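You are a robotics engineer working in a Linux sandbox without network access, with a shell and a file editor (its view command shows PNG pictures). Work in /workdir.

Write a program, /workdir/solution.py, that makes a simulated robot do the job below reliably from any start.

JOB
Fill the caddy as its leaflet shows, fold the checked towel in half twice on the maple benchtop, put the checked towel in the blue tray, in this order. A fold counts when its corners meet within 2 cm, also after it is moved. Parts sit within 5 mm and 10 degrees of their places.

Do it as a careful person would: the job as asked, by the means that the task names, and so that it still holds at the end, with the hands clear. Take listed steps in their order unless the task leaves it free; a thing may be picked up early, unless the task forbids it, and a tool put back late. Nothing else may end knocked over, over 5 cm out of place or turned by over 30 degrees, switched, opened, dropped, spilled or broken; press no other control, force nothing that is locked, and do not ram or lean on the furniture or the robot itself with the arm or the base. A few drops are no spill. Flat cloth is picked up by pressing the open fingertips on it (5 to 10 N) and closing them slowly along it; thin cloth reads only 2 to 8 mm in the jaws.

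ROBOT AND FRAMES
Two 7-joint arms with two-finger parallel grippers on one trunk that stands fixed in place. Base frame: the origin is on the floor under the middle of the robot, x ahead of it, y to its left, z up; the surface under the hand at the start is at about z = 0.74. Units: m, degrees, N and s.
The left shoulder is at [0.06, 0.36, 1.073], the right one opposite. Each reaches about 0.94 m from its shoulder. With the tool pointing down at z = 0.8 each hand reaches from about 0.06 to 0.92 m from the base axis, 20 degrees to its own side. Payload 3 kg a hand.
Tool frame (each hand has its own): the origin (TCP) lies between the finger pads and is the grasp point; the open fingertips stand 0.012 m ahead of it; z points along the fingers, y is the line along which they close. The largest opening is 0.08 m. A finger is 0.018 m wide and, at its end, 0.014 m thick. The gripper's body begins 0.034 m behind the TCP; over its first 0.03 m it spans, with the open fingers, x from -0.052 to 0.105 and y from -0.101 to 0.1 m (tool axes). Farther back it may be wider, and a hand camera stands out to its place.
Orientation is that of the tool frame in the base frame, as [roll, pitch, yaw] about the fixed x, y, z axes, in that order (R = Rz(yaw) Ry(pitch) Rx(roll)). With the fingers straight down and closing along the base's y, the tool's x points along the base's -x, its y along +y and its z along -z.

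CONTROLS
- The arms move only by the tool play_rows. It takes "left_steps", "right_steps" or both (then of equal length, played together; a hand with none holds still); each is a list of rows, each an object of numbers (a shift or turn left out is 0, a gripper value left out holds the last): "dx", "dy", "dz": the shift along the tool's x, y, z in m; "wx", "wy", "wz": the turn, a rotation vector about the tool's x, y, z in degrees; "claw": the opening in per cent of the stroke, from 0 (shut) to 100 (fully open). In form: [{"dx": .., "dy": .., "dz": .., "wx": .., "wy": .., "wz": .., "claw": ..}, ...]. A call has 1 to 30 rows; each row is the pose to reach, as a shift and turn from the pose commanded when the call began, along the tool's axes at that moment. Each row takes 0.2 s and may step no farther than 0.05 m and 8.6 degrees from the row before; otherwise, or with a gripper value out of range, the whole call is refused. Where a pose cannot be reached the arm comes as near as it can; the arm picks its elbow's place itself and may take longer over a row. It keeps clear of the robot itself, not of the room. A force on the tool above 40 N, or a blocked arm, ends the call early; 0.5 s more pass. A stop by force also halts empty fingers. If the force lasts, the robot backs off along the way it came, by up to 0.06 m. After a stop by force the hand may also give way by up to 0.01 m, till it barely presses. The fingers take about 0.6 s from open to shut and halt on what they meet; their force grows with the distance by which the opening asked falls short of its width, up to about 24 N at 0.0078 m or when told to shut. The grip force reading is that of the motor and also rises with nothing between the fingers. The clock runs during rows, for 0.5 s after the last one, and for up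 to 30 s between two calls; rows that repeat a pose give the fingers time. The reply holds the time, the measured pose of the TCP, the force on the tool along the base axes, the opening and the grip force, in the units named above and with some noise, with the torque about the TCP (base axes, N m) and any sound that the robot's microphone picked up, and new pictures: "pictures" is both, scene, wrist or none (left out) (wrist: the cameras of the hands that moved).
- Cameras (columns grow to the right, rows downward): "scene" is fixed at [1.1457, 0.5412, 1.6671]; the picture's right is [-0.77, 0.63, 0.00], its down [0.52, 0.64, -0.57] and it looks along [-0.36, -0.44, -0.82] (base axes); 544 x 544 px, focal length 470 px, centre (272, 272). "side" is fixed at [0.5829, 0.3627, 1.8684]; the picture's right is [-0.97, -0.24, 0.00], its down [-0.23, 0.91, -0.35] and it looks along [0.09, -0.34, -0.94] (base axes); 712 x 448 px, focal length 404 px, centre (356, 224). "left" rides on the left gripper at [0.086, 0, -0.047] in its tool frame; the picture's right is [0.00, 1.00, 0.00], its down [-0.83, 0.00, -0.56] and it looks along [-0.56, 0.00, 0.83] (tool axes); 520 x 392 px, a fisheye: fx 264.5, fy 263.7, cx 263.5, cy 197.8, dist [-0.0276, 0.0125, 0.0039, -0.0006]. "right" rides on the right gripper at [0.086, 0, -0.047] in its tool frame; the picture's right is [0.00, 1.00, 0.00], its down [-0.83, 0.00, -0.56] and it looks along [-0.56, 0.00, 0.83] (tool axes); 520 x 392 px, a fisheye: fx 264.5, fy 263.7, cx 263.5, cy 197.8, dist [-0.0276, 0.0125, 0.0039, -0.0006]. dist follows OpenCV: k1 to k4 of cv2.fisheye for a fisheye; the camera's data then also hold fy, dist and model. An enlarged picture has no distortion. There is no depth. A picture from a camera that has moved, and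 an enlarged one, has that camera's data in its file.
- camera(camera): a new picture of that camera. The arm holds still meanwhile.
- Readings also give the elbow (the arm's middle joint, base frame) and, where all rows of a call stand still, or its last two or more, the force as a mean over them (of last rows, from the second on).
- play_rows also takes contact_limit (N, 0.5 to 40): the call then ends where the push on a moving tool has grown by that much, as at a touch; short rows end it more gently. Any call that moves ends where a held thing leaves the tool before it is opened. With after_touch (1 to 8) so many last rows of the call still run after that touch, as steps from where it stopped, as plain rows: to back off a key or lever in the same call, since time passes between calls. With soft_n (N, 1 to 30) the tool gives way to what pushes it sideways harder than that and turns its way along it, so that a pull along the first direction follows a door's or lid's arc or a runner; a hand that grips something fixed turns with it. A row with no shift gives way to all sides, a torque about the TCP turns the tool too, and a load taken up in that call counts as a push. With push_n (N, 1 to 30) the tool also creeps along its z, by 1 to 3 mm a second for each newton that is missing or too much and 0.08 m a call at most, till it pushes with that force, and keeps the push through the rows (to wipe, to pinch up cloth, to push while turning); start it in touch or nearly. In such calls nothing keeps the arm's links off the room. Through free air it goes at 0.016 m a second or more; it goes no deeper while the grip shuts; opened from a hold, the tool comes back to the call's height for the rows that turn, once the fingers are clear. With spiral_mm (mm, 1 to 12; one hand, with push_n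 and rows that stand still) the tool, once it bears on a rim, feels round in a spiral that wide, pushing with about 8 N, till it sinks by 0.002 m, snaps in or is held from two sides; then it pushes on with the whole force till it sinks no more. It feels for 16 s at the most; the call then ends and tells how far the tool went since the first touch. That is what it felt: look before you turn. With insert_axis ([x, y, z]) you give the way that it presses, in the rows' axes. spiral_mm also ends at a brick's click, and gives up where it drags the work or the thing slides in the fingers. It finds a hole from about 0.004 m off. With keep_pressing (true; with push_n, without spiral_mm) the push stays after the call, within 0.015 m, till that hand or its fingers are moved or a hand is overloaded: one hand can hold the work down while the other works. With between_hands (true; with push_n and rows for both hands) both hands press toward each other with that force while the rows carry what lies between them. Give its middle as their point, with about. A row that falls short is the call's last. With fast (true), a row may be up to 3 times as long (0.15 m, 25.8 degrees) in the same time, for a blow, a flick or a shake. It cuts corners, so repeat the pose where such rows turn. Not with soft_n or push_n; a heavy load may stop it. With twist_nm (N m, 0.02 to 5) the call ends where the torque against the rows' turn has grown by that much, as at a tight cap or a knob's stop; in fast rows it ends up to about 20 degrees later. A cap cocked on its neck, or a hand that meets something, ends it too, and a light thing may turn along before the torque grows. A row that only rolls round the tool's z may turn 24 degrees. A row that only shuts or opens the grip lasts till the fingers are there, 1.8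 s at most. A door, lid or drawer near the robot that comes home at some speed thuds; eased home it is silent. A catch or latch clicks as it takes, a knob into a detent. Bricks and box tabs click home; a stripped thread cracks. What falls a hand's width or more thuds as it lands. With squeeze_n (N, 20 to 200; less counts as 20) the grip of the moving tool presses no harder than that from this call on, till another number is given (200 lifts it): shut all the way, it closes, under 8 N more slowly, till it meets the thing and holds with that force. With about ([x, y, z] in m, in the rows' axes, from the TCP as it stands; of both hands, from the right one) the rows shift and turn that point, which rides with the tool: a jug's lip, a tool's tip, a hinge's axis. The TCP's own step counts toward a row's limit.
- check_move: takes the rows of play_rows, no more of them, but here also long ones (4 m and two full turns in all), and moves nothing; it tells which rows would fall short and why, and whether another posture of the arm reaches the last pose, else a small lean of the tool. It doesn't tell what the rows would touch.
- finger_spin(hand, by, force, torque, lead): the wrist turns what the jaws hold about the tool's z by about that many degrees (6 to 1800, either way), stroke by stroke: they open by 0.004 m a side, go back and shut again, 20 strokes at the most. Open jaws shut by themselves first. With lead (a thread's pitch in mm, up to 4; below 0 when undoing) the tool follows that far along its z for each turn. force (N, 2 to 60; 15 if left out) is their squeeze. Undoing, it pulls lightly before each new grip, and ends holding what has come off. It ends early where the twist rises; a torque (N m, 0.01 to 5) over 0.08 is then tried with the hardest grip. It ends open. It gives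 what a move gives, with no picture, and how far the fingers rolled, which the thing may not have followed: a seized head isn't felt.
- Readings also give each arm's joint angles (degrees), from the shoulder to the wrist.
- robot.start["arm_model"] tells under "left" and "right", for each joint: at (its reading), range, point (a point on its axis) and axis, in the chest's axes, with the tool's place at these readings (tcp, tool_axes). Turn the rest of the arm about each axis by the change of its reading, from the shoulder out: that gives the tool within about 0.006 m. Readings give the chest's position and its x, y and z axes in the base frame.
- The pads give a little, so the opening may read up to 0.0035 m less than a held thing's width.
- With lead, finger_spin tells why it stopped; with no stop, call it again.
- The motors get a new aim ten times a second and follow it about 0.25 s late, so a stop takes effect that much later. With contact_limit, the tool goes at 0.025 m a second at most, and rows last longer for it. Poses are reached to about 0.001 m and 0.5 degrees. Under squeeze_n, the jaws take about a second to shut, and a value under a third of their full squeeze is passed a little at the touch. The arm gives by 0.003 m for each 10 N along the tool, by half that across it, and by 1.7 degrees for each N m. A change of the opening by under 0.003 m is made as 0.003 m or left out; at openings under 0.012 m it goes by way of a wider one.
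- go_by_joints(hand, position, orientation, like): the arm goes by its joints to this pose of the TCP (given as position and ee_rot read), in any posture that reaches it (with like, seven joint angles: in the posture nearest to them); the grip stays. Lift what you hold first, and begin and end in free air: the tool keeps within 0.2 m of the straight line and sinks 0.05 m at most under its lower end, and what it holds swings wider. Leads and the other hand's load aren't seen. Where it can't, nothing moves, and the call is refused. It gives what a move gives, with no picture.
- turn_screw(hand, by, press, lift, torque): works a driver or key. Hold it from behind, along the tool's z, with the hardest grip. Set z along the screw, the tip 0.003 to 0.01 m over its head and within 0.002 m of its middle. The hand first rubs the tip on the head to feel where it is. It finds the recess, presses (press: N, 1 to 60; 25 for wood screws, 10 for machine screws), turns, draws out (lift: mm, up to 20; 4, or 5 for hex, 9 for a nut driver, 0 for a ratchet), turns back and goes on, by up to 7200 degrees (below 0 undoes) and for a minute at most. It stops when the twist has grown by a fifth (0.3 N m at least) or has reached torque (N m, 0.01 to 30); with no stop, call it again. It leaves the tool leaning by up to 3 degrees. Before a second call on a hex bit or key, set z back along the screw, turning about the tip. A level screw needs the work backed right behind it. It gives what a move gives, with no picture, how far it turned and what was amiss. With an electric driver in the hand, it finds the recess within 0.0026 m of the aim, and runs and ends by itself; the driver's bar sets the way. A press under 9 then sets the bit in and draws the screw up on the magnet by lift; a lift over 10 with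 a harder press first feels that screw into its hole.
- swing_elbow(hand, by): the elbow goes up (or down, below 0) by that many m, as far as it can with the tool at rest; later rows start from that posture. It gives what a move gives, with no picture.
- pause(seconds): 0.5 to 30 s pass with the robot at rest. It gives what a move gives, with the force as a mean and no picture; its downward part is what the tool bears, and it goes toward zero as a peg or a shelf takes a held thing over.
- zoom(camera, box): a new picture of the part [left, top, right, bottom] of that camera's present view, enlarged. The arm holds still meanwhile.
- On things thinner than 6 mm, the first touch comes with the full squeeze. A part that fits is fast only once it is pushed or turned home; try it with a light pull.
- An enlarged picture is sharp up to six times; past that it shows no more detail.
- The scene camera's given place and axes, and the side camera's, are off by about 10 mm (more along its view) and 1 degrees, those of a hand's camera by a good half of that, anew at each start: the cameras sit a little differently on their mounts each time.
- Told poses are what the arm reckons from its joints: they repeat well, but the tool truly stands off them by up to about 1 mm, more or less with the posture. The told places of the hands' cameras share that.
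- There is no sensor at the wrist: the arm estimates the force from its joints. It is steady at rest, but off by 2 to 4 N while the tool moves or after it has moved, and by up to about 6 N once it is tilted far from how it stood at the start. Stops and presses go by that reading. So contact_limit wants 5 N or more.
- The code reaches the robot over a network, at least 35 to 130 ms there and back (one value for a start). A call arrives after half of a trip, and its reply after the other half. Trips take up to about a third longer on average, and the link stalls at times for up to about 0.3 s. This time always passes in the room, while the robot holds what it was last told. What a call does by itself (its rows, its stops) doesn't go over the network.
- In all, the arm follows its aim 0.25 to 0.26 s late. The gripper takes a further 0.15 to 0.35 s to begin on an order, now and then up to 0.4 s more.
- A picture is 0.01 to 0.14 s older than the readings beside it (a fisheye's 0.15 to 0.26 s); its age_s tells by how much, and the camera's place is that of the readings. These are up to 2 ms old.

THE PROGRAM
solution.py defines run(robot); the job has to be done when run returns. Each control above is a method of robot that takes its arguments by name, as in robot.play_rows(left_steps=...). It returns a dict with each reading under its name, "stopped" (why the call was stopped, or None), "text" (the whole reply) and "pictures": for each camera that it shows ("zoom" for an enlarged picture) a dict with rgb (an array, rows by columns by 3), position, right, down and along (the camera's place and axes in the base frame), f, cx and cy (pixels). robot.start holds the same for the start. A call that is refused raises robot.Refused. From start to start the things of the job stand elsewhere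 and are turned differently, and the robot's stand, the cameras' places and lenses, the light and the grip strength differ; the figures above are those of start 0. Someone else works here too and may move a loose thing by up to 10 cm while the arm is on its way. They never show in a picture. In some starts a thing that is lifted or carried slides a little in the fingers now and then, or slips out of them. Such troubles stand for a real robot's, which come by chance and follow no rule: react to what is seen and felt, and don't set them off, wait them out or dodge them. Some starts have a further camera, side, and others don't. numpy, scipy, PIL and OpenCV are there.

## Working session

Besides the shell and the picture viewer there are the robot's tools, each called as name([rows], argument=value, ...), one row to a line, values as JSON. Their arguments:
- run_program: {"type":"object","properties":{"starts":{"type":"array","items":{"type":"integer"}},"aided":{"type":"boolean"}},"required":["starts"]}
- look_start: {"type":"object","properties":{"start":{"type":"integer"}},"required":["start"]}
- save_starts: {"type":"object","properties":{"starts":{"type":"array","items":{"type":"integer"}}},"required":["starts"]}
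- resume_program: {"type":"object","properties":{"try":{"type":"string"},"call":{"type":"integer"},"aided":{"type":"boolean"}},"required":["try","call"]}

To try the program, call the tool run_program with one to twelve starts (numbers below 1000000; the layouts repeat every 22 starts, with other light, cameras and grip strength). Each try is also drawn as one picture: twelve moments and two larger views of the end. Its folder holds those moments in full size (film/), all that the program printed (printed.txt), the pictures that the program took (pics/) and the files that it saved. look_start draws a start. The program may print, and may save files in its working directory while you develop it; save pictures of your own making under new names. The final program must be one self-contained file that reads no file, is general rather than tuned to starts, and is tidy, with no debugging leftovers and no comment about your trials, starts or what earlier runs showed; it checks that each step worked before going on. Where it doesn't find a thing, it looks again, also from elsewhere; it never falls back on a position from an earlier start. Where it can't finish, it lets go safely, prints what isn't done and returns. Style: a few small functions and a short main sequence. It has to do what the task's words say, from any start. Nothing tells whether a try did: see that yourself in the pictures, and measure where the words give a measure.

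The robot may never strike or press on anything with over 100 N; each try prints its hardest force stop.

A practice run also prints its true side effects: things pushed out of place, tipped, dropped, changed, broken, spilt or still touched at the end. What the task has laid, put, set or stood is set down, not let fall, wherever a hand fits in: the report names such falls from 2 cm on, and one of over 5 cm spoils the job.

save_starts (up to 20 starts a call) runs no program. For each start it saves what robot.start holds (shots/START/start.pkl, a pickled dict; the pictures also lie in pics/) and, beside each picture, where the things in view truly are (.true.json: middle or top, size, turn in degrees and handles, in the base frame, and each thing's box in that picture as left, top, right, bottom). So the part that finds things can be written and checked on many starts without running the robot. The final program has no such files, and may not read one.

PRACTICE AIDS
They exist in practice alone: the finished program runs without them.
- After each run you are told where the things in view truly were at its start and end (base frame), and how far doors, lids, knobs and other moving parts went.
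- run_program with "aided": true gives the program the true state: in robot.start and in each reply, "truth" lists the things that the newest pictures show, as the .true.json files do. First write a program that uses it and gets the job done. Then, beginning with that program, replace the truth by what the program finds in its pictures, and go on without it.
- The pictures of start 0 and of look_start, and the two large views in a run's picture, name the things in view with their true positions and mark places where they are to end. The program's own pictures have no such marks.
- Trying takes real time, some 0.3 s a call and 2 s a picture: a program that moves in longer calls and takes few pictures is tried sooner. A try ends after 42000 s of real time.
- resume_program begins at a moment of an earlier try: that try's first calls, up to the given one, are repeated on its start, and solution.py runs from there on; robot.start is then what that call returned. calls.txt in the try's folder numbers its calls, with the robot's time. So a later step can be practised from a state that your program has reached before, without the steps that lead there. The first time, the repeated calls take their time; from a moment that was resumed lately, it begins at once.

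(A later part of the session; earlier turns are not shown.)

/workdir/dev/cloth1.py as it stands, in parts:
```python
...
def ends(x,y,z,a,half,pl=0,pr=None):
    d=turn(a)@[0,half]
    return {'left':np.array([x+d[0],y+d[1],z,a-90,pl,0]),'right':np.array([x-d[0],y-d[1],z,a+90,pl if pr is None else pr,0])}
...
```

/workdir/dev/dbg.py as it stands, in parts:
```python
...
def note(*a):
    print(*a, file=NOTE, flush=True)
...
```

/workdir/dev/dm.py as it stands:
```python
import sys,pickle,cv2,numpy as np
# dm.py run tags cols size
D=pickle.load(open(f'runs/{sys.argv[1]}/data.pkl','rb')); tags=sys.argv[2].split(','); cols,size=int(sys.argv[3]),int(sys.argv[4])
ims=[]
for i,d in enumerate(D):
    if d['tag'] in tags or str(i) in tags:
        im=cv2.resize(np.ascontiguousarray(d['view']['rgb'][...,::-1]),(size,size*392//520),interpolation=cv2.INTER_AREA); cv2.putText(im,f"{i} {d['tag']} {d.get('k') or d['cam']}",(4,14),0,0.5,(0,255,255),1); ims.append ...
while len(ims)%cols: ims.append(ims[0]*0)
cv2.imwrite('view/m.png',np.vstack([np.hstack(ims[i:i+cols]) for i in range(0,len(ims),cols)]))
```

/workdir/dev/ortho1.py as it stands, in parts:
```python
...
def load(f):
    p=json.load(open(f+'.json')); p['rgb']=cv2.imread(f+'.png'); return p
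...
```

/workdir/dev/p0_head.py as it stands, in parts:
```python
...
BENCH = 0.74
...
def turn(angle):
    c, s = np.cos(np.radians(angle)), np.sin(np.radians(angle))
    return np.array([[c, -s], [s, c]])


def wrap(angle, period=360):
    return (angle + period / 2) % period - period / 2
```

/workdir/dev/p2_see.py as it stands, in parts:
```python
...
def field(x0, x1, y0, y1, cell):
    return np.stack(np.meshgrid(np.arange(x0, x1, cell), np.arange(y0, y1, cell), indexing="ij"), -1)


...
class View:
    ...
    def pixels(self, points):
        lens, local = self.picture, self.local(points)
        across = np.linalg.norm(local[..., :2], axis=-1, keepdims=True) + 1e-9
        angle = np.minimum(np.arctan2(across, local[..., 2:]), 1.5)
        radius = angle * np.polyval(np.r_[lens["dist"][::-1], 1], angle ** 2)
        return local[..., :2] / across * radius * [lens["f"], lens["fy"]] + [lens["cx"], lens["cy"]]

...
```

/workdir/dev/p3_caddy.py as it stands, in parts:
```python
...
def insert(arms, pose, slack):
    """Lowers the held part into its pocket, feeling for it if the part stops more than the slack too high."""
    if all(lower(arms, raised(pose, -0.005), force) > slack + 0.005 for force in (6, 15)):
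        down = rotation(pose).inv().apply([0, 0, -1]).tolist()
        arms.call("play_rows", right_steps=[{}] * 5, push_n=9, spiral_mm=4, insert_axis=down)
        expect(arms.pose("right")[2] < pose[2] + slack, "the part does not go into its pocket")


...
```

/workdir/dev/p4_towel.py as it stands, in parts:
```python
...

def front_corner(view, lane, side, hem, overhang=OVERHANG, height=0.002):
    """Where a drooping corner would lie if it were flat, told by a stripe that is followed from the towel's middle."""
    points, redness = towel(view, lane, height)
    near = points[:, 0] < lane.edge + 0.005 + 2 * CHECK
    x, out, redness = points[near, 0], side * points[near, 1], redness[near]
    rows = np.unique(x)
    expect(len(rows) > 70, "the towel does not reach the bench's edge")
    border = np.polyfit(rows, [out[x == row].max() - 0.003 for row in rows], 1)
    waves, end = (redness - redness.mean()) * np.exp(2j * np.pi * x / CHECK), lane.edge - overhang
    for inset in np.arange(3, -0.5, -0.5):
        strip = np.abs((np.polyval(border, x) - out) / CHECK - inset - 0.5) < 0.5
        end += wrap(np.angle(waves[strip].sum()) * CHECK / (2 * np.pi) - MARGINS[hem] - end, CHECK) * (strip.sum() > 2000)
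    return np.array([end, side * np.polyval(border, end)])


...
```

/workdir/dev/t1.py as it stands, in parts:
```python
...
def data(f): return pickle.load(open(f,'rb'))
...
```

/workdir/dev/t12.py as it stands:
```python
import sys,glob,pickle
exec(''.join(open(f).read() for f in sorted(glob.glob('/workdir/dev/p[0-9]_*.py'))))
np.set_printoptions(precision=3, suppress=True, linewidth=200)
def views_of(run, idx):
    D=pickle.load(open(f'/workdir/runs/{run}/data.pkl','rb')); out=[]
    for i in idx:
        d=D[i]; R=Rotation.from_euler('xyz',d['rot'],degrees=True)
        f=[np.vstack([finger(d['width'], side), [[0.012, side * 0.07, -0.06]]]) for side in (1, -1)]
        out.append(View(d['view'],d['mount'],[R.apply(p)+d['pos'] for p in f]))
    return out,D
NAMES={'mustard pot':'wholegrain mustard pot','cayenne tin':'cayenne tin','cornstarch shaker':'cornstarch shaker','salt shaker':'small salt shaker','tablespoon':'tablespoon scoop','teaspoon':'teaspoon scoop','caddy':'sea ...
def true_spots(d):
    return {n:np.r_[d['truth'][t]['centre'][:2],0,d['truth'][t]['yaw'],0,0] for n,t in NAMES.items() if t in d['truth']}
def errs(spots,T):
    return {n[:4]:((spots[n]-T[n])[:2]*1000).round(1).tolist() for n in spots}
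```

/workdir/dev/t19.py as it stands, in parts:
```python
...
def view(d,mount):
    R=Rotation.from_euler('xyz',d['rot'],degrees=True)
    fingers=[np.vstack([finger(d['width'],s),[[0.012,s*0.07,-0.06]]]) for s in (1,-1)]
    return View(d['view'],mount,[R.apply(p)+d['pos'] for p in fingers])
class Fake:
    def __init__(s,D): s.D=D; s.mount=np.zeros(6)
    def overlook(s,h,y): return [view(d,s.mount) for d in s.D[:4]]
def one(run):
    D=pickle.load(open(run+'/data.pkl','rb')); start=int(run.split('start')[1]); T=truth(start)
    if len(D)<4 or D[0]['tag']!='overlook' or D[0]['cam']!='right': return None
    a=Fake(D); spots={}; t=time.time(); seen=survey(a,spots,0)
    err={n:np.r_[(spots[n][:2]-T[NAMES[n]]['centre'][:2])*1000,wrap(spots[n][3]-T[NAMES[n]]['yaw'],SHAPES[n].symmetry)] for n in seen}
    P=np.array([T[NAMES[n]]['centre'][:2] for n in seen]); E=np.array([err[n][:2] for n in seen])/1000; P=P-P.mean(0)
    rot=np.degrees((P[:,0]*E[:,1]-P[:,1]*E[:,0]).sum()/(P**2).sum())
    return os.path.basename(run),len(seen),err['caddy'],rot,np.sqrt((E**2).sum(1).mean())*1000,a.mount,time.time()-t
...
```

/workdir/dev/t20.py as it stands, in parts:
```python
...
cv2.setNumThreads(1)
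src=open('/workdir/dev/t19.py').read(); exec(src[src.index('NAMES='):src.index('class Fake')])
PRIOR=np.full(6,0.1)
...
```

```bash
cd /workdir; for d in runs/083_*; do echo == $d; awk '/^   lower/{l=l" "$2} /plan_move/{l=""} /INSERT|RESULT|!!|left the tool/{print l" |"$0}' $d/note.txt | grep -vE "INSERT (must|cay|corn|salt)" | sed 's/caddy \[.*\]//' | cut -c1-150; done
```

```text
== runs/083_start1100
 -0.1 21.0 5.0 |   RESULT mustard pot [0.799 1.027] 0.784 15.0 0  seated True
 -0.3 5.0 |   RESULT cayenne tin [-1.501  0.776] 0.785 -179.0 0  seated True
 0.5 5.9 |   RESULT cornstarch shaker [0.99  1.535] 0.789 33.0 0  seated True
 -0.4 4.4 |   RESULT salt shaker [1.669 2.085] 0.78 48.0 0  seated True
 0.4 5.3 |   INSERT tablespoon [-2.97  2.97] end [ 0.554 -0.484  0.3  ]
 0.4 5.3 |   RESULT tablespoon [-0.888  1.368] 0.756 -1.0 0  seated True
 0.7 |102 198.8 ['carry', 'move_part'] stopped in row 4 (right hand): the held thing left the tool; the commanded pose is now the measured one 
 0.7 |   RESULT teaspoon [-171.655  222.275] 0.748 54.0 0  seated False
 0.1 9.8 7.3 |   INSERT teaspoon [-0.  -4.2] end [-0.169  0.686  2.3  ]
 0.1 9.8 7.3 |   RESULT teaspoon [ 0.345 -0.725] 0.754 0.0 0  seated True
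== runs/083_start1101
 0.1 4.9 |   RESULT mustard pot [-0.077  1.126] 0.784 18.0 0  seated True
 0.3 4.9 |   RESULT cayenne tin [-0.663 -0.018] 0.785 -179.0 0  seated True
 |   !! confirm the cornstarch shaker is not where it should be
 |   RESULT cornstarch shaker [-233.076 -131.154] 0.783 4.0 0  seated False
 -0.5 |70 160.1 ['carry', 'move_part'] stopped in row 6 (right hand): the held thing left the tool; the commanded pose is now the measured one 
 -0.5 |   RESULT cornstarch shaker [-233.076 -131.154] 0.783 6.0 0  seated False
 0.2 5.0 |   RESULT cornstarch shaker [0.924 0.846] 0.789 2.0 0  seated True
 0.4 4.3 |   RESULT salt shaker [-0.645  1.503] 0.78 3.0 0  seated True
 0.1 9.1 7.9 |   INSERT tablespoon [ 0.  -4.2] end [-0.034  2.048  2.9  ]
 0.1 9.1 7.9 |   RESULT tablespoon [0.408 0.929] 0.756 1.0 0  seated True
 0.1 11.0 10.8 |   INSERT teaspoon [2.97 2.97] end [-3.128 -2.607  0.8  ]
 0.1 11.0 10.8 |   RESULT teaspoon [1.374 1.047] 0.754 1.0 0  seated True
== runs/083_start1103
 -0.3 4.9 |   RESULT mustard pot [1.015 0.552] 0.784 -43.0 0  seated True
 0.6 5.6 |   RESULT cayenne tin [-1.116  0.678] 0.785 -179.0 0  seated True
 0.6 21.7 5.2 |   RESULT cornstarch shaker [ 1.1   -0.165] 0.789 1.0 0  seated True
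 -0.3 4.8 |   RESULT salt shaker [-0.996  0.764] 0.78 -3.0 0  seated True
 |   !! confirm the tablespoon is not where it should be
 |   RESULT tablespoon [-191.529 -139.885] 0.75 -12.0 0  seated False
 0.5 7.6 |   INSERT tablespoon [-2.97  2.97] end [ 0.999 -1.361  2.6  ]
 0.5 7.6 |   RESULT tablespoon [-1.529  2.115] 0.756 -1.0 0  seated True
 0.4 9.4 6.5 |   INSERT teaspoon [-0.  -4.2] end [0.748 1.218 1.5  ]
 0.4 9.4 6.5 |   RESULT teaspoon [ 0.487 -1.208] 0.754 1.0 0  seated True
== runs/083_start1105
 -0.3 20.3 5.1 |   RESULT mustard pot [-0.614  0.81 ] 0.784 -23.0 0  seated True
 0.0 5.3 |   RESULT cayenne tin [-0.642  1.121] 0.785 -180.0 0  seated True
 0.1 4.7 |   RESULT cornstarch shaker [ 0.644 -0.544] 0.789 -4.0 0  seated True
 -0.1 5.4 |   RESULT salt shaker [0.648 1.57 ] 0.78 0.0 0  seated True
 1.0 11.1 8.7 |   INSERT tablespoon [ 2.97 -2.97] end [0.632 0.612 3.7  ]
 1.0 11.1 8.7 |   RESULT tablespoon [-2.512 -0.757] 0.759 -5.0 4  seated True
 |   !! confirm the teaspoon is not where it should be
 |   RESULT teaspoon [-177.317  100.284] 0.748 9.0 0  seated False
 0.8 21.1 9.5 |   INSERT teaspoon [0.  4.2] end [-3.933  7.298  1.6  ]
 0.8 21.1 9.5 |   !! confirm the teaspoon is not where it should be
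 0.8 21.1 9.5 |   RESULT teaspoon [-1.317  1.284] 0.754 0.0 0  seated True
== runs/083_start1108
 0.2 4.8 |   RESULT mustard pot [-0.238  0.097] 0.784 -10.0 0  seated True
 -0.9 3.6 |   RESULT cayenne tin [-0.159 -0.427] 0.785 -180.0 0  seated True
 0.2 22.1 5.5 |   RESULT cornstarch shaker [ 0.198 -0.931] 0.789 18.0 0  seated True
 0.3 4.9 |   RESULT salt shaker [-0.695 -0.653] 0.78 -15.0 0  seated True
 0.1 6.5 |   INSERT tablespoon [-4.2 -0. ] end [ 0.477 -0.329  1.5  ]
 0.1 6.5 |   RESULT tablespoon [ 0.49  -0.612] 0.756 1.0 0  seated True
 0.4 10.8 10.6 |   INSERT teaspoon [ 2.97 -2.97] end [-2.131 11.326  1.4  ]
 0.4 10.8 10.6 |   RESULT teaspoon [-0.513  0.792] 0.754 -2.0 0  seated False
== runs/083_start1110
 0.2 4.8 |   RESULT mustard pot [-0.647  0.196] 0.784 28.0 0  seated True
 0.3 5.0 |   RESULT cayenne tin [0.38  0.507] 0.785 -179.0 0  seated True
 0.2 4.9 |   RESULT cornstarch shaker [1.095 0.842] 0.789 -2.0 0  seated True
 -0.3 |68 139.4 ['carry', 'move_part'] stopped in row 6 (right hand): the held thing left the tool; the commanded pose is now the measured one 
 -0.3 |   RESULT salt shaker [-74.909 333.956] 0.774 -13.0 0  seated False
 -0.1 4.8 |   RESULT salt shaker [0.091 0.956] 0.78 -12.0 0  seated True
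 0.2 9.2 8.9 |   INSERT tablespoon [0.  4.2] end [-0.025 -0.572  3.9  ]
 0.2 9.2 8.9 |   RESULT tablespoon [0.527 0.728] 0.756 -1.0 0  seated True
 0.5 5.6 |   INSERT teaspoon [-2.97 -2.97] end [-0.586 -0.247  0.6  ]
 0.5 5.6 |   RESULT teaspoon [-1.668 -0.231] 0.754 1.0 0  seated True
```

```bash
cd /workdir
for s in 1104 1105 1107; do echo == $s; sed -n '/free_lane \[/,$p' runs/080_start$s/note.txt | grep -vE "look|changed by as much|   seen" | cut -c1-120 | tr '\n' ';' | sed 's/   / /g; s/front_corner/fc/g'; echo; done
```

```text
== 1104
 free_lane [0.529 0.044]; outermost [590. 208.] ; outermost [836. 203.] ; outermost [590. 209.] ; outermost [836. 203.] ;143 306.0 ['pinch', 'pinch_corner']  ; pinch True [ 0.602  0.157  0.753 -1.397  0.   0. ] 0.0109 0.7549; draw 309.4 0.08 0.0032; outermost [877. 225.] ; outermost [874. 227.] ;152 329.5 ['pinch', 'pinch_corner']  ; pinch True [ 0.869  0.174  0.753 -170.894  -16.   0. ] 0.0023 0.7568; draw 337.0 0.0023 0.0032; draw 341.2 0.0023 0.0032; draw 347.0 0.0023 0.0032; fc [511.7 210.4] ; fc [ 510.5 -104.5] ; draw 350.3 0.0023 0.0032; grip 0.04 [0.0403, 0.0401]; spread call 162; fc [512.6 209.8] ; fc [ 510.4 -104.8] ; grip 0.012 [0.012, 0.0115]; grip 0 [0.0019, 0.0019]; draw 374.2 0.0019 0.0019; draw 379.4 0.0019 0.0019; draw 385.3 0.0019 0.0019; fc [508.6 200.6] ; fc [ 507.2 -117.1] ; draw 388.9 0.0019 0.0019; draw 392.5 0.0019 0.0019; grip 0.012 [0.012, 0.0118]; fold_forward call 181; fc [505.7 205.7] ; fc [ 510.2 -118.7] ; grip 0 [0.0025]; outermost [ 698. -104.] ; outermost [ 699. -105.] ;195 420.7 ['pinch', 'pinch_corner']  ; pinch True [ 0.687 -0.103  0.756 -180.  -2.   5. ] 0.0021 0.7608; draw 432.6 0.0021 0.0023; grip 0.04 [0.0401]; grip 0.012 [0.0124]; fc [503.2 210.9] ; fold_sideways call 206; grip 0.012 [0.0122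]; grip 0 [0.0046]; draw 473.5 0.0042 0.0124; take_stack call 215; draw 476.5 0.0042 0.0124; locate tray True [  0.745 0.353 0.  175.535 0.  0. ] 0.95; draw 482.3 0.0042 0.0124; locate tray True [  0.75  0.352 0.  175.428 0.  0. ] 0.79; draw 484.1 0.0044 0.0124; grip 0.03 [0.03]; lay_in_tray call 223;
== 1105
 free_lane [0.53  0.062]; outermost [590. 206.] ; outermost [839. 202.] ; outermost [591. 208.] ; outermost [839. 202.] ;123 265.7 ['pinch', 'pinch_corner']  ; pinch True [ 0.603  0.156  0.753 -1.386  0.   0. ] 0.0118 0.7562; draw 269.7 0.08 0.0026; outermost [876. 241.] ; outermost [876. 242.] ;132 294.3 ['pinch', 'pinch_corner']  ; pinch True [ 0.874  0.188  0.753 -168.176  -18.   0. ] 0.0026 0.7574; draw 301.7 0.0026 0.0026; draw 305.9 0.0026 0.0026; draw 311.6 0.0026 0.0026; fc [506.9 224. ] ; fc [505.5 -93. ] ; draw 317.0 0.0026 0.0026; fc [505.9 222.9] ; fc [506.9 -93.5] ; draw 322.3 0.0026 0.0026; fc [505.8 223.3] ; fc [506.5 -93.1] ; draw 327.6 0.0026 0.0026; fc [505.5 223.3] ; fc [506.8 -92.9] ; draw 332.8 0.0026 0.0026; fc [507.2 223.9] ; fc [506.9 -92.9] ; draw 335.9 0.0026 0.0026; grip 0.04 [0.0397, 0.0397]; spread call 154; fc [508.3 220.9] ; fc [505.  -92.9] ; grip 0.012 [0.0122, 0.0115]; grip 0 [0.0019, 0.0019]; draw 359.4 0.0019 0.0019; draw 363.7 0.0019 0.0019; draw 369.5 0.0019 0.0019; fc [502.1 219.4] ; fc [497.1 -98.3] ; draw 375.0 0.0019 0.0019; fc [509.6 214.4] ; fc [ 508.5 -102. ] ; draw 378.1 0.0019 0.0019; draw 380.8 0.0019 0.0019; grip 0.012 [0.0118, 0.0118]; fold_forward call 176; fc [509.2 221.7] ; fc [ 506.2 -103.6] ; grip 0 [0.0026]; outermost [695. -92.] ; outermost [698. -94.] ;190 408.5 ['pinch', 'pinch_corner']  ; pinch True [ 0.686 -0.092  0.756 -180.   0.   5. ] 0.0019 0.7615; draw 420.2 0.0019 0.0026; grip 0.04 [0.04]; grip 0.012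 [0.0125]; fc [503.7 221.8] ; fold_sideways call 201; grip 0.012 [0.0118]; grip 0 [0.0045]; draw 460.2 0.0042 0.0125; take_stack call 210; draw 463.6 0.0042 0.0125; locate tray True [0.747 0.404 0.  7.63  0.  0. ] 0.92; draw 469.3 0.0042 0.0125; locate tray True [0.748 0.404 0.  7.584 0.  0. ] 0.81; draw 471.2 0.0042 0.0125; grip 0.03 [0.0298]; lay_in_tray call 218;
== 1107
 free_lane [0.53  0.055]; outermost [589. 208.] ; outermost [853. 205.] ; outermost [593. 211.] ; outermost [853. 205.] ;123 247.4 ['pinch', 'pinch_corner']  ; pinch True [ 0.605  0.159  0.753 -1.322  0.   0. ] 0.0111 0.7561; draw 250.7 0.0799 0.0111; outermost [871. 244.] ; outermost [871. 245.] ;132 267.6 ['pinch', 'pinch_corner']  ; pinch True [ 0.87   0.191  0.753 -167.164  -16.   0. ] 0.0022 0.757; draw 274.9 0.0022 0.0111; draw 279.0 0.0022 0.0111; draw 284.8 0.0022 0.0111; fc [510.1 226.8] ; fc [497.6 -87.9] ; draw 290.2 0.0022 0.0111; fc [513.9 219.9] ; fc [511.1 -94.5] ; draw 293.2 0.0022 0.0111; grip 0.04 [0.0402, 0.0402]; spread call 145; fc [515.1 217. ] ; fc [510.3 -95.4] ; grip 0.012 [0.0119, 0.0119]; grip 0 [0.0019, 0.0019]; draw 316.2 0.0019 0.0019; draw 320.5 0.0019 0.0019; draw 326.3 0.0019 0.0019; fc [494.1 200. ] ; fc [ 505.4 -117.1] ; draw 331.7 0.0019 0.0019; fc [504.9 206.9] ; fc [ 510.1 -112. ] ; draw 337.1 0.0019 0.0019; fc [505.3 206.9] ; fc [ 510.8 -111.8] ; draw 342.5 0.0019 0.0019; fc [506.6 207.8] ; fc [ 511.8 -110.8] ; draw 347.7 0.0019 0.0019; fc [507.9 208.6] ; fc [ 512.8 -110.4] ; draw 351.1 0.0019 0.0019; draw 353.8 0.0019 0.0019; grip 0.012 [0.0119, 0.0116]; fold_forward call 176; fc [505.1 212.1] ; fc [ 510.8 -110.2] ; grip 0 [0.0027]; outermost [699. -95.] ; outermost [700. -95.] ;190 381.9 ['pinch', 'pinch_corner']  ; pinch True [ 0.688 -0.093  0.756 -180.   0.   5.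 ] 0.0022 0.7632; draw 393.9 0.0022 0.0024; grip 0.04 [0.0402]; grip 0.012 [0.0124]; fc [497.6 214. ] ; fold_sideways call 201; grip 0.012 [0.0122]; grip 0 [0.0043]; draw 437.9 0.0043 0.0124; take_stack call 210; draw 441.6 0.0043 0.0124; locate tray True [ 0.756  0.423  0.  27.608  0.   0. ] 0.85; draw 447.2 0.0043 0.0124; locate tray True [ 0.755  0.423  0.  27.689  0.   0. ] 0.71; draw 448.9 0.0043 0.0124; grip 0.03 [0.0302]; lay_in_tray call 218;
```

```bash
cd /workdir; cat dev/top.py; for s in 1104 1105; do grep -E "look" runs/080_start$s/note.txt | tail -16 | cut -c1-70; done
```

```text
# top.py run:index[:z] ... -> view/m.png, rectified around the towel, 2 px/mm, ticks 20 mm (up = +x, left = +y)
exec(open('/workdir/dev/t12.py').read())
ims=[]
for a in sys.argv[1:]:
    r,i,*z=a.split(':'); (v,),D=views_of(r,[int(i)]); d=D[int(i)]; t=d['truth']['checked towel']; c=t['centre']; z=float(z[0]) if z else 0.006
    g=field(c[0]-0.13,c[0]+0.13,c[1]-0.11,c[1]+0.11,0.0005)[::-1,::-1]
    px=v.pixels(np.insert(g,2,BENCH+z,-1)).astype(np.float32); im=cv2.remap(np.ascontiguousarray(d['view']['rgb'][...,::-1]),px,None,cv2.INTER_CUBIC)
    im=np.clip(im*(170/np.percentile(im,90)),0,255).astype(np.uint8)
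    im[::40,::4]=im[::4,::40]=(0,255,255); cv2.putText(im,a[:3]+a[9:],(4,14),0,0.5,(255,255,255),1); ims.append(im)
while len(ims)>4 and len(ims)%4: ims.append(ims[0]*0)
cv2.imwrite('view/m.png',np.vstack([np.hstack(ims[i:i+4]) for i in range(0,len(ims),4)]))
147 look 45 left ['pinch_corner', 'spread']
149 look 46 left ['pinch_corner', 'spread']
157 look 47 left ['drag', 'spread']
158 look 48 right ['drag', 'spread']
164 look 49 left ['see_corner', 'fold_forward']
166 look 50 right ['see_corner', 'fold_forward']
176 look 51 left ['drag', 'fold_forward']
177 look 52 right ['drag', 'fold_forward']
183 look 53 left ['see_corner', 'fold_sideways']
185 look 54 right ['see_corner', 'fold_sideways']
190 look 55 left ['pinch_corner', 'fold_sideways']
192 look 56 left ['pinch_corner', 'fold_sideways']
206 look 57 left ['see_corner', 'fold_sideways']
217 look 58 left ['tray_stays', 'lay_in_tray']
219 look 59 left ['tray_stays', 'lay_in_tray']
223 look 60 left ['lay_in_tray', 'run']
149 look 49 left ['drag', 'spread']
150 look 50 right ['drag', 'spread']
156 look 51 left ['see_corner', 'fold_forward']
158 look 52 right ['see_corner', 'fold_forward']
168 look 53 left ['drag', 'fold_forward']
169 look 54 right ['drag', 'fold_forward']
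171 look 55 left ['drag', 'fold_forward']
172 look 56 right ['drag', 'fold_forward']
178 look 57 left ['see_corner', 'fold_sideways']
180 look 58 right ['see_corner', 'fold_sideways']
185 look 59 left ['pinch_corner', 'fold_sideways']
187 look 60 left ['pinch_corner', 'fold_sideways']
201 look 61 left ['see_corner', 'fold_sideways']
212 look 62 left ['tray_stays', 'lay_in_tray']
214 look 63 left ['tray_stays', 'lay_in_tray']
218 look 64 left ['lay_in_tray', 'run']
```

```bash
cd /workdir; cat dev/t12.py | head -20; cat > dev/ends.py <<'EOF'
# ends.py RUNNO [starts]: rectified last view (towel in tray) and stack view of logged runs -> view/m.png
import sys,glob,pickle,re
for f in sorted(glob.glob('/workdir/dev/p[0-4]_*.py')): exec(open(f).read())
src=open('/workdir/dev/t19.py').read(); exec(src[src.index('NAMES='):src.index('class Fake')])
ims=[]
for r in sorted(glob.glob(f'/workdir/runs/{sys.argv[1]}_*')):
    if sys.argv[2:] and r.split('start')[1] not in sys.argv[2:]: continue
    D=[d for d in pickle.load(open(r+'/data.pkl','rb')) if d['tag']=='lay_in_tray']
    if not D: continue
    d=D[-1]; v=view(d,d['mount']); tray=np.array(re.findall(r'locate tray True \[([^\]]*)\]',open(r+'/note.txt').read())[-1].split(),float)
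    g=field(-0.14,0.14,-0.12,0.12,0.0006)[::-1,::-1]@turn(wrap(tray[3],180)).T+tray[:2]
    px=v.pixels(np.insert(g,2,BENCH+0.009,-1)).astype(np.float32); im=cv2.remap(np.ascontiguousarray(d['view']['rgb'][...,::-1]),px,None,cv2.INTER_CUBIC)
    im=np.clip(im*(190/np.percentile(im,92)),0,255).astype(np.uint8); cv2.putText(im,r.split('start')[1],(4,14),0,0.5,(255,255,255),1); ims.append(im)
while len(ims)>4 and len(ims)%4: ims.append(ims[0]*0)
cv2.imwrite('/workdir/view/m.png',np.vstack([np.hstack(ims[i:i+4]) for i in range(0,len(ims),4)]))
EOF
python dev/ends.py 080
```

```text
import sys,glob,pickle
exec(''.join(open(f).read() for f in sorted(glob.glob('/workdir/dev/p[0-9]_*.py'))))
np.set_printoptions(precision=3, suppress=True, linewidth=200)
def views_of(run, idx):
    D=pickle.load(open(f'/workdir/runs/{run}/data.pkl','rb')); out=[]
    for i in idx:
        d=D[i]; R=Rotation.from_euler('xyz',d['rot'],degrees=True)
        f=[np.vstack([finger(d['width'], side), [[0.012, side * 0.07, -0.06]]]) for side in (1, -1)]
        out.append(View(d['view'],d['mount'],[R.apply(p)+d['pos'] for p in f]))
    return out,D
NAMES={'mustard pot':'wholegrain mustard pot','cayenne tin':'cayenne tin','cornstarch shaker':'cornstarch shaker','salt shaker':'small salt shaker','tablespoon':'tablespoon scoop','teaspoon':'teaspoon scoop','caddy':'seasoning caddy'}
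def true_spots(d):
    return {n:np.r_[d['truth'][t]['centre'][:2],0,d['truth'][t]['yaw'],0,0] for n,t in NAMES.items() if t in d['truth']}
def errs(spots,T):
    return {n[:4]:((spots[n]-T[n])[:2]*1000).round(1).tolist() for n in spots}
```

View /workdir/view/m.png

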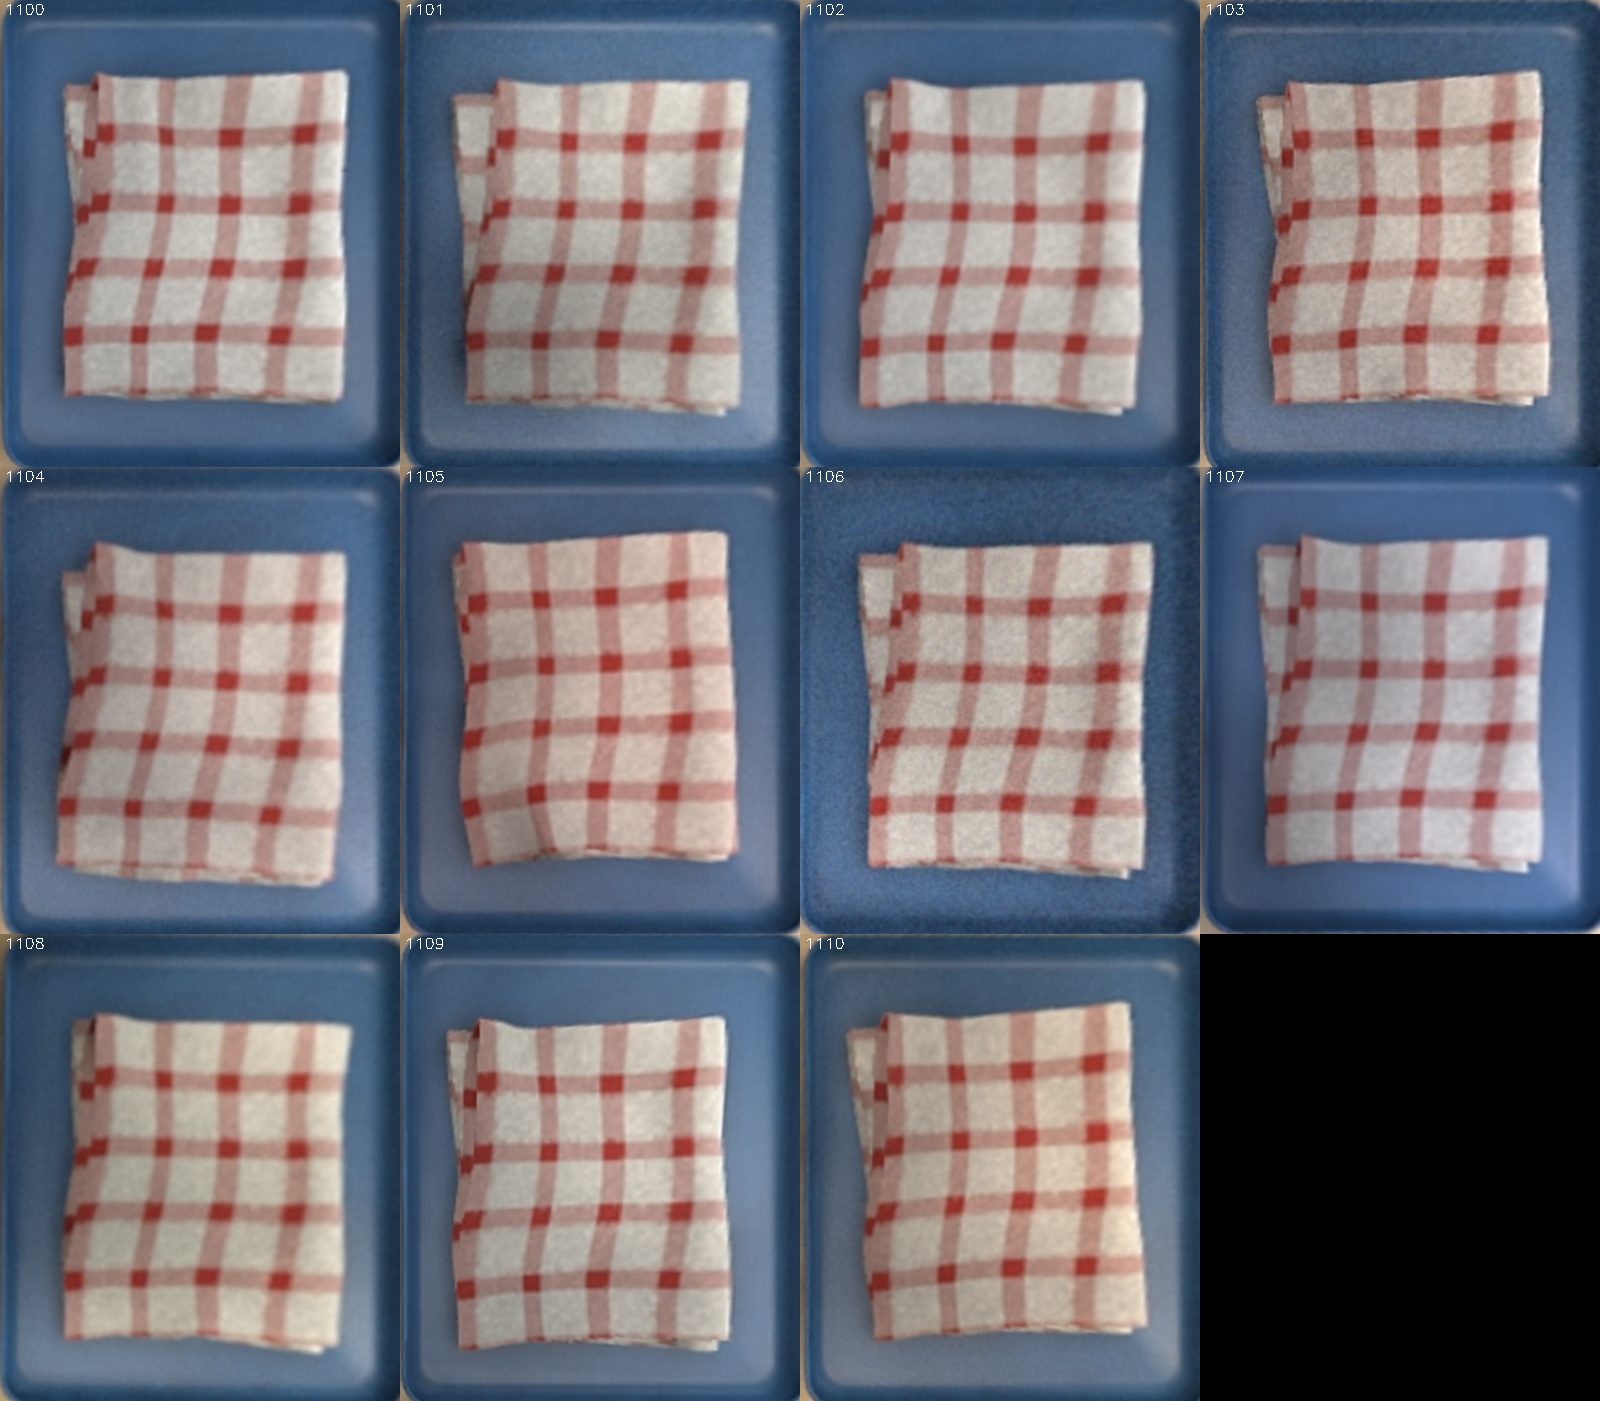

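```bash
cd /workdir; python dev/dm.py 080_start1105 50,51,52,56,57,58,59,61 4 500
```

```text
(no output)
```

View /workdir/view/m.png

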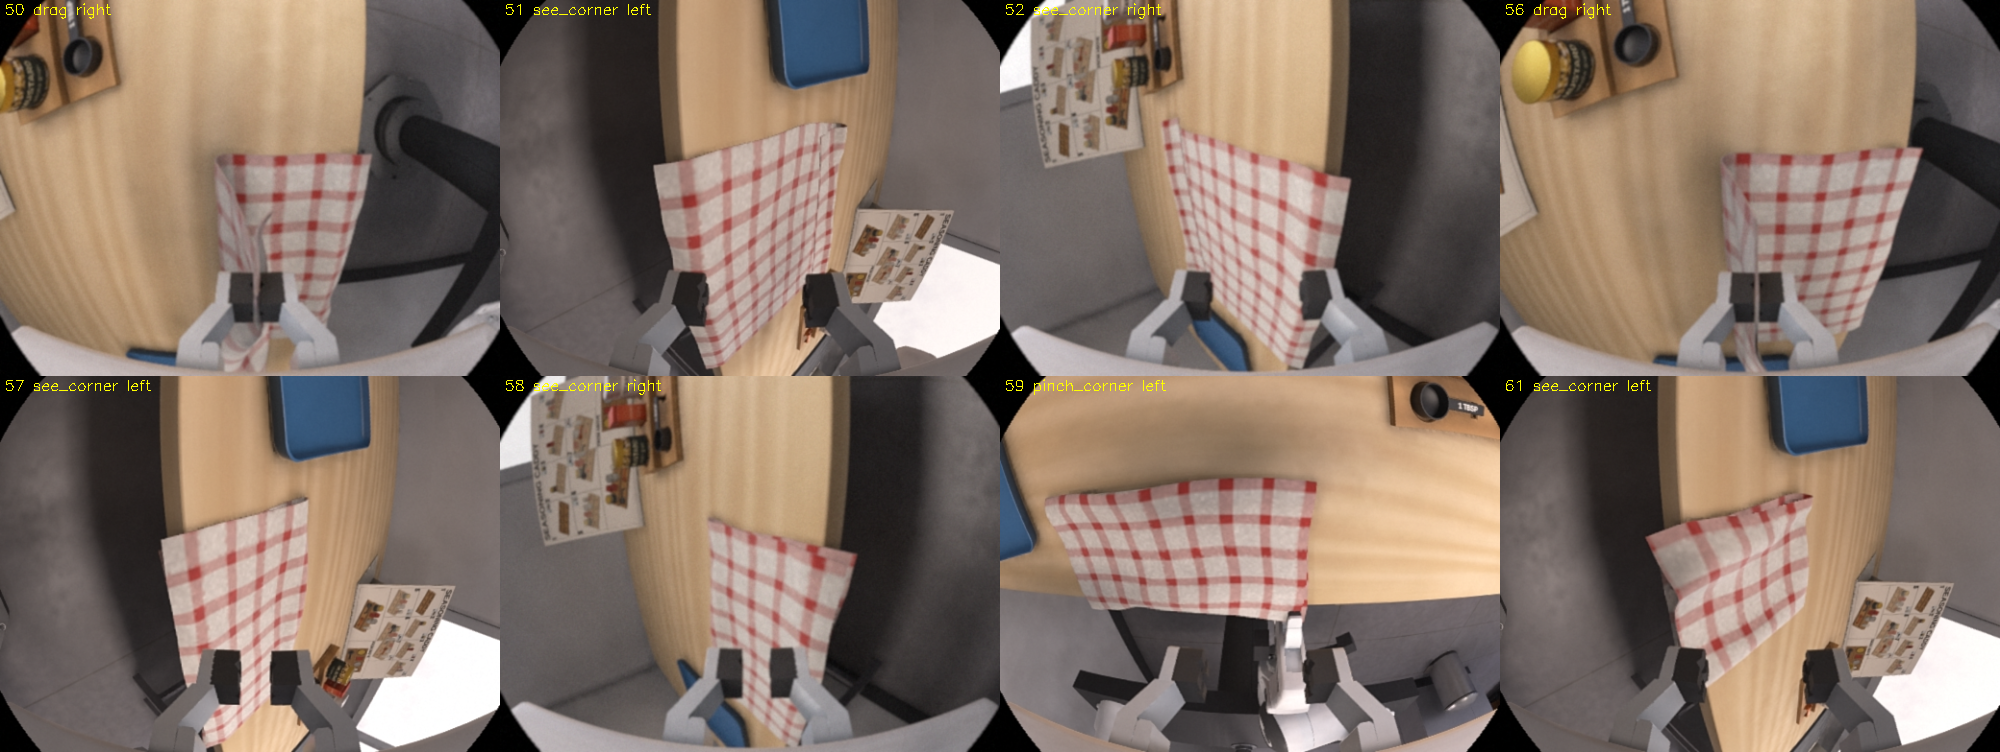

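```bash
cd /workdir; cat > dev/stacks.py <<'EOF'
# stacks.py RUNNO [k]: k-th last see_corner view of each run, cropped -> view/m.png
import sys,glob,pickle,cv2,numpy as np
ims=[]; k=int(sys.argv[2]) if sys.argv[2:] else 1
for r in sorted(glob.glob(f'/workdir/runs/{sys.argv[1]}_*')):
    D=[d for d in pickle.load(open(r+'/data.pkl','rb')) if d['tag']=='see_corner']
    if len(D)<k: continue
    im=cv2.resize(np.ascontiguousarray(D[-k]['view']['rgb'][100:350,(120 if k!=2 else 170):(350 if k!=2 else 400),::-1]),None,fx=2,fy=2,interpolation=cv2.INTER_CUBIC)
    cv2.putText(im,r.split('start')[1],(4,14),0,0.5,(0,255,255),1); ims.append(im)
while len(ims)>4 and len(ims)%4: ims.append(ims[0]*0)
cv2.imwrite('/workdir/view/m.png',np.vstack([np.hstack(ims[i:i+4]) for i in range(0,len(ims),4)]))
EOF
python dev/stacks.py 080
```

```text
(no output)
```

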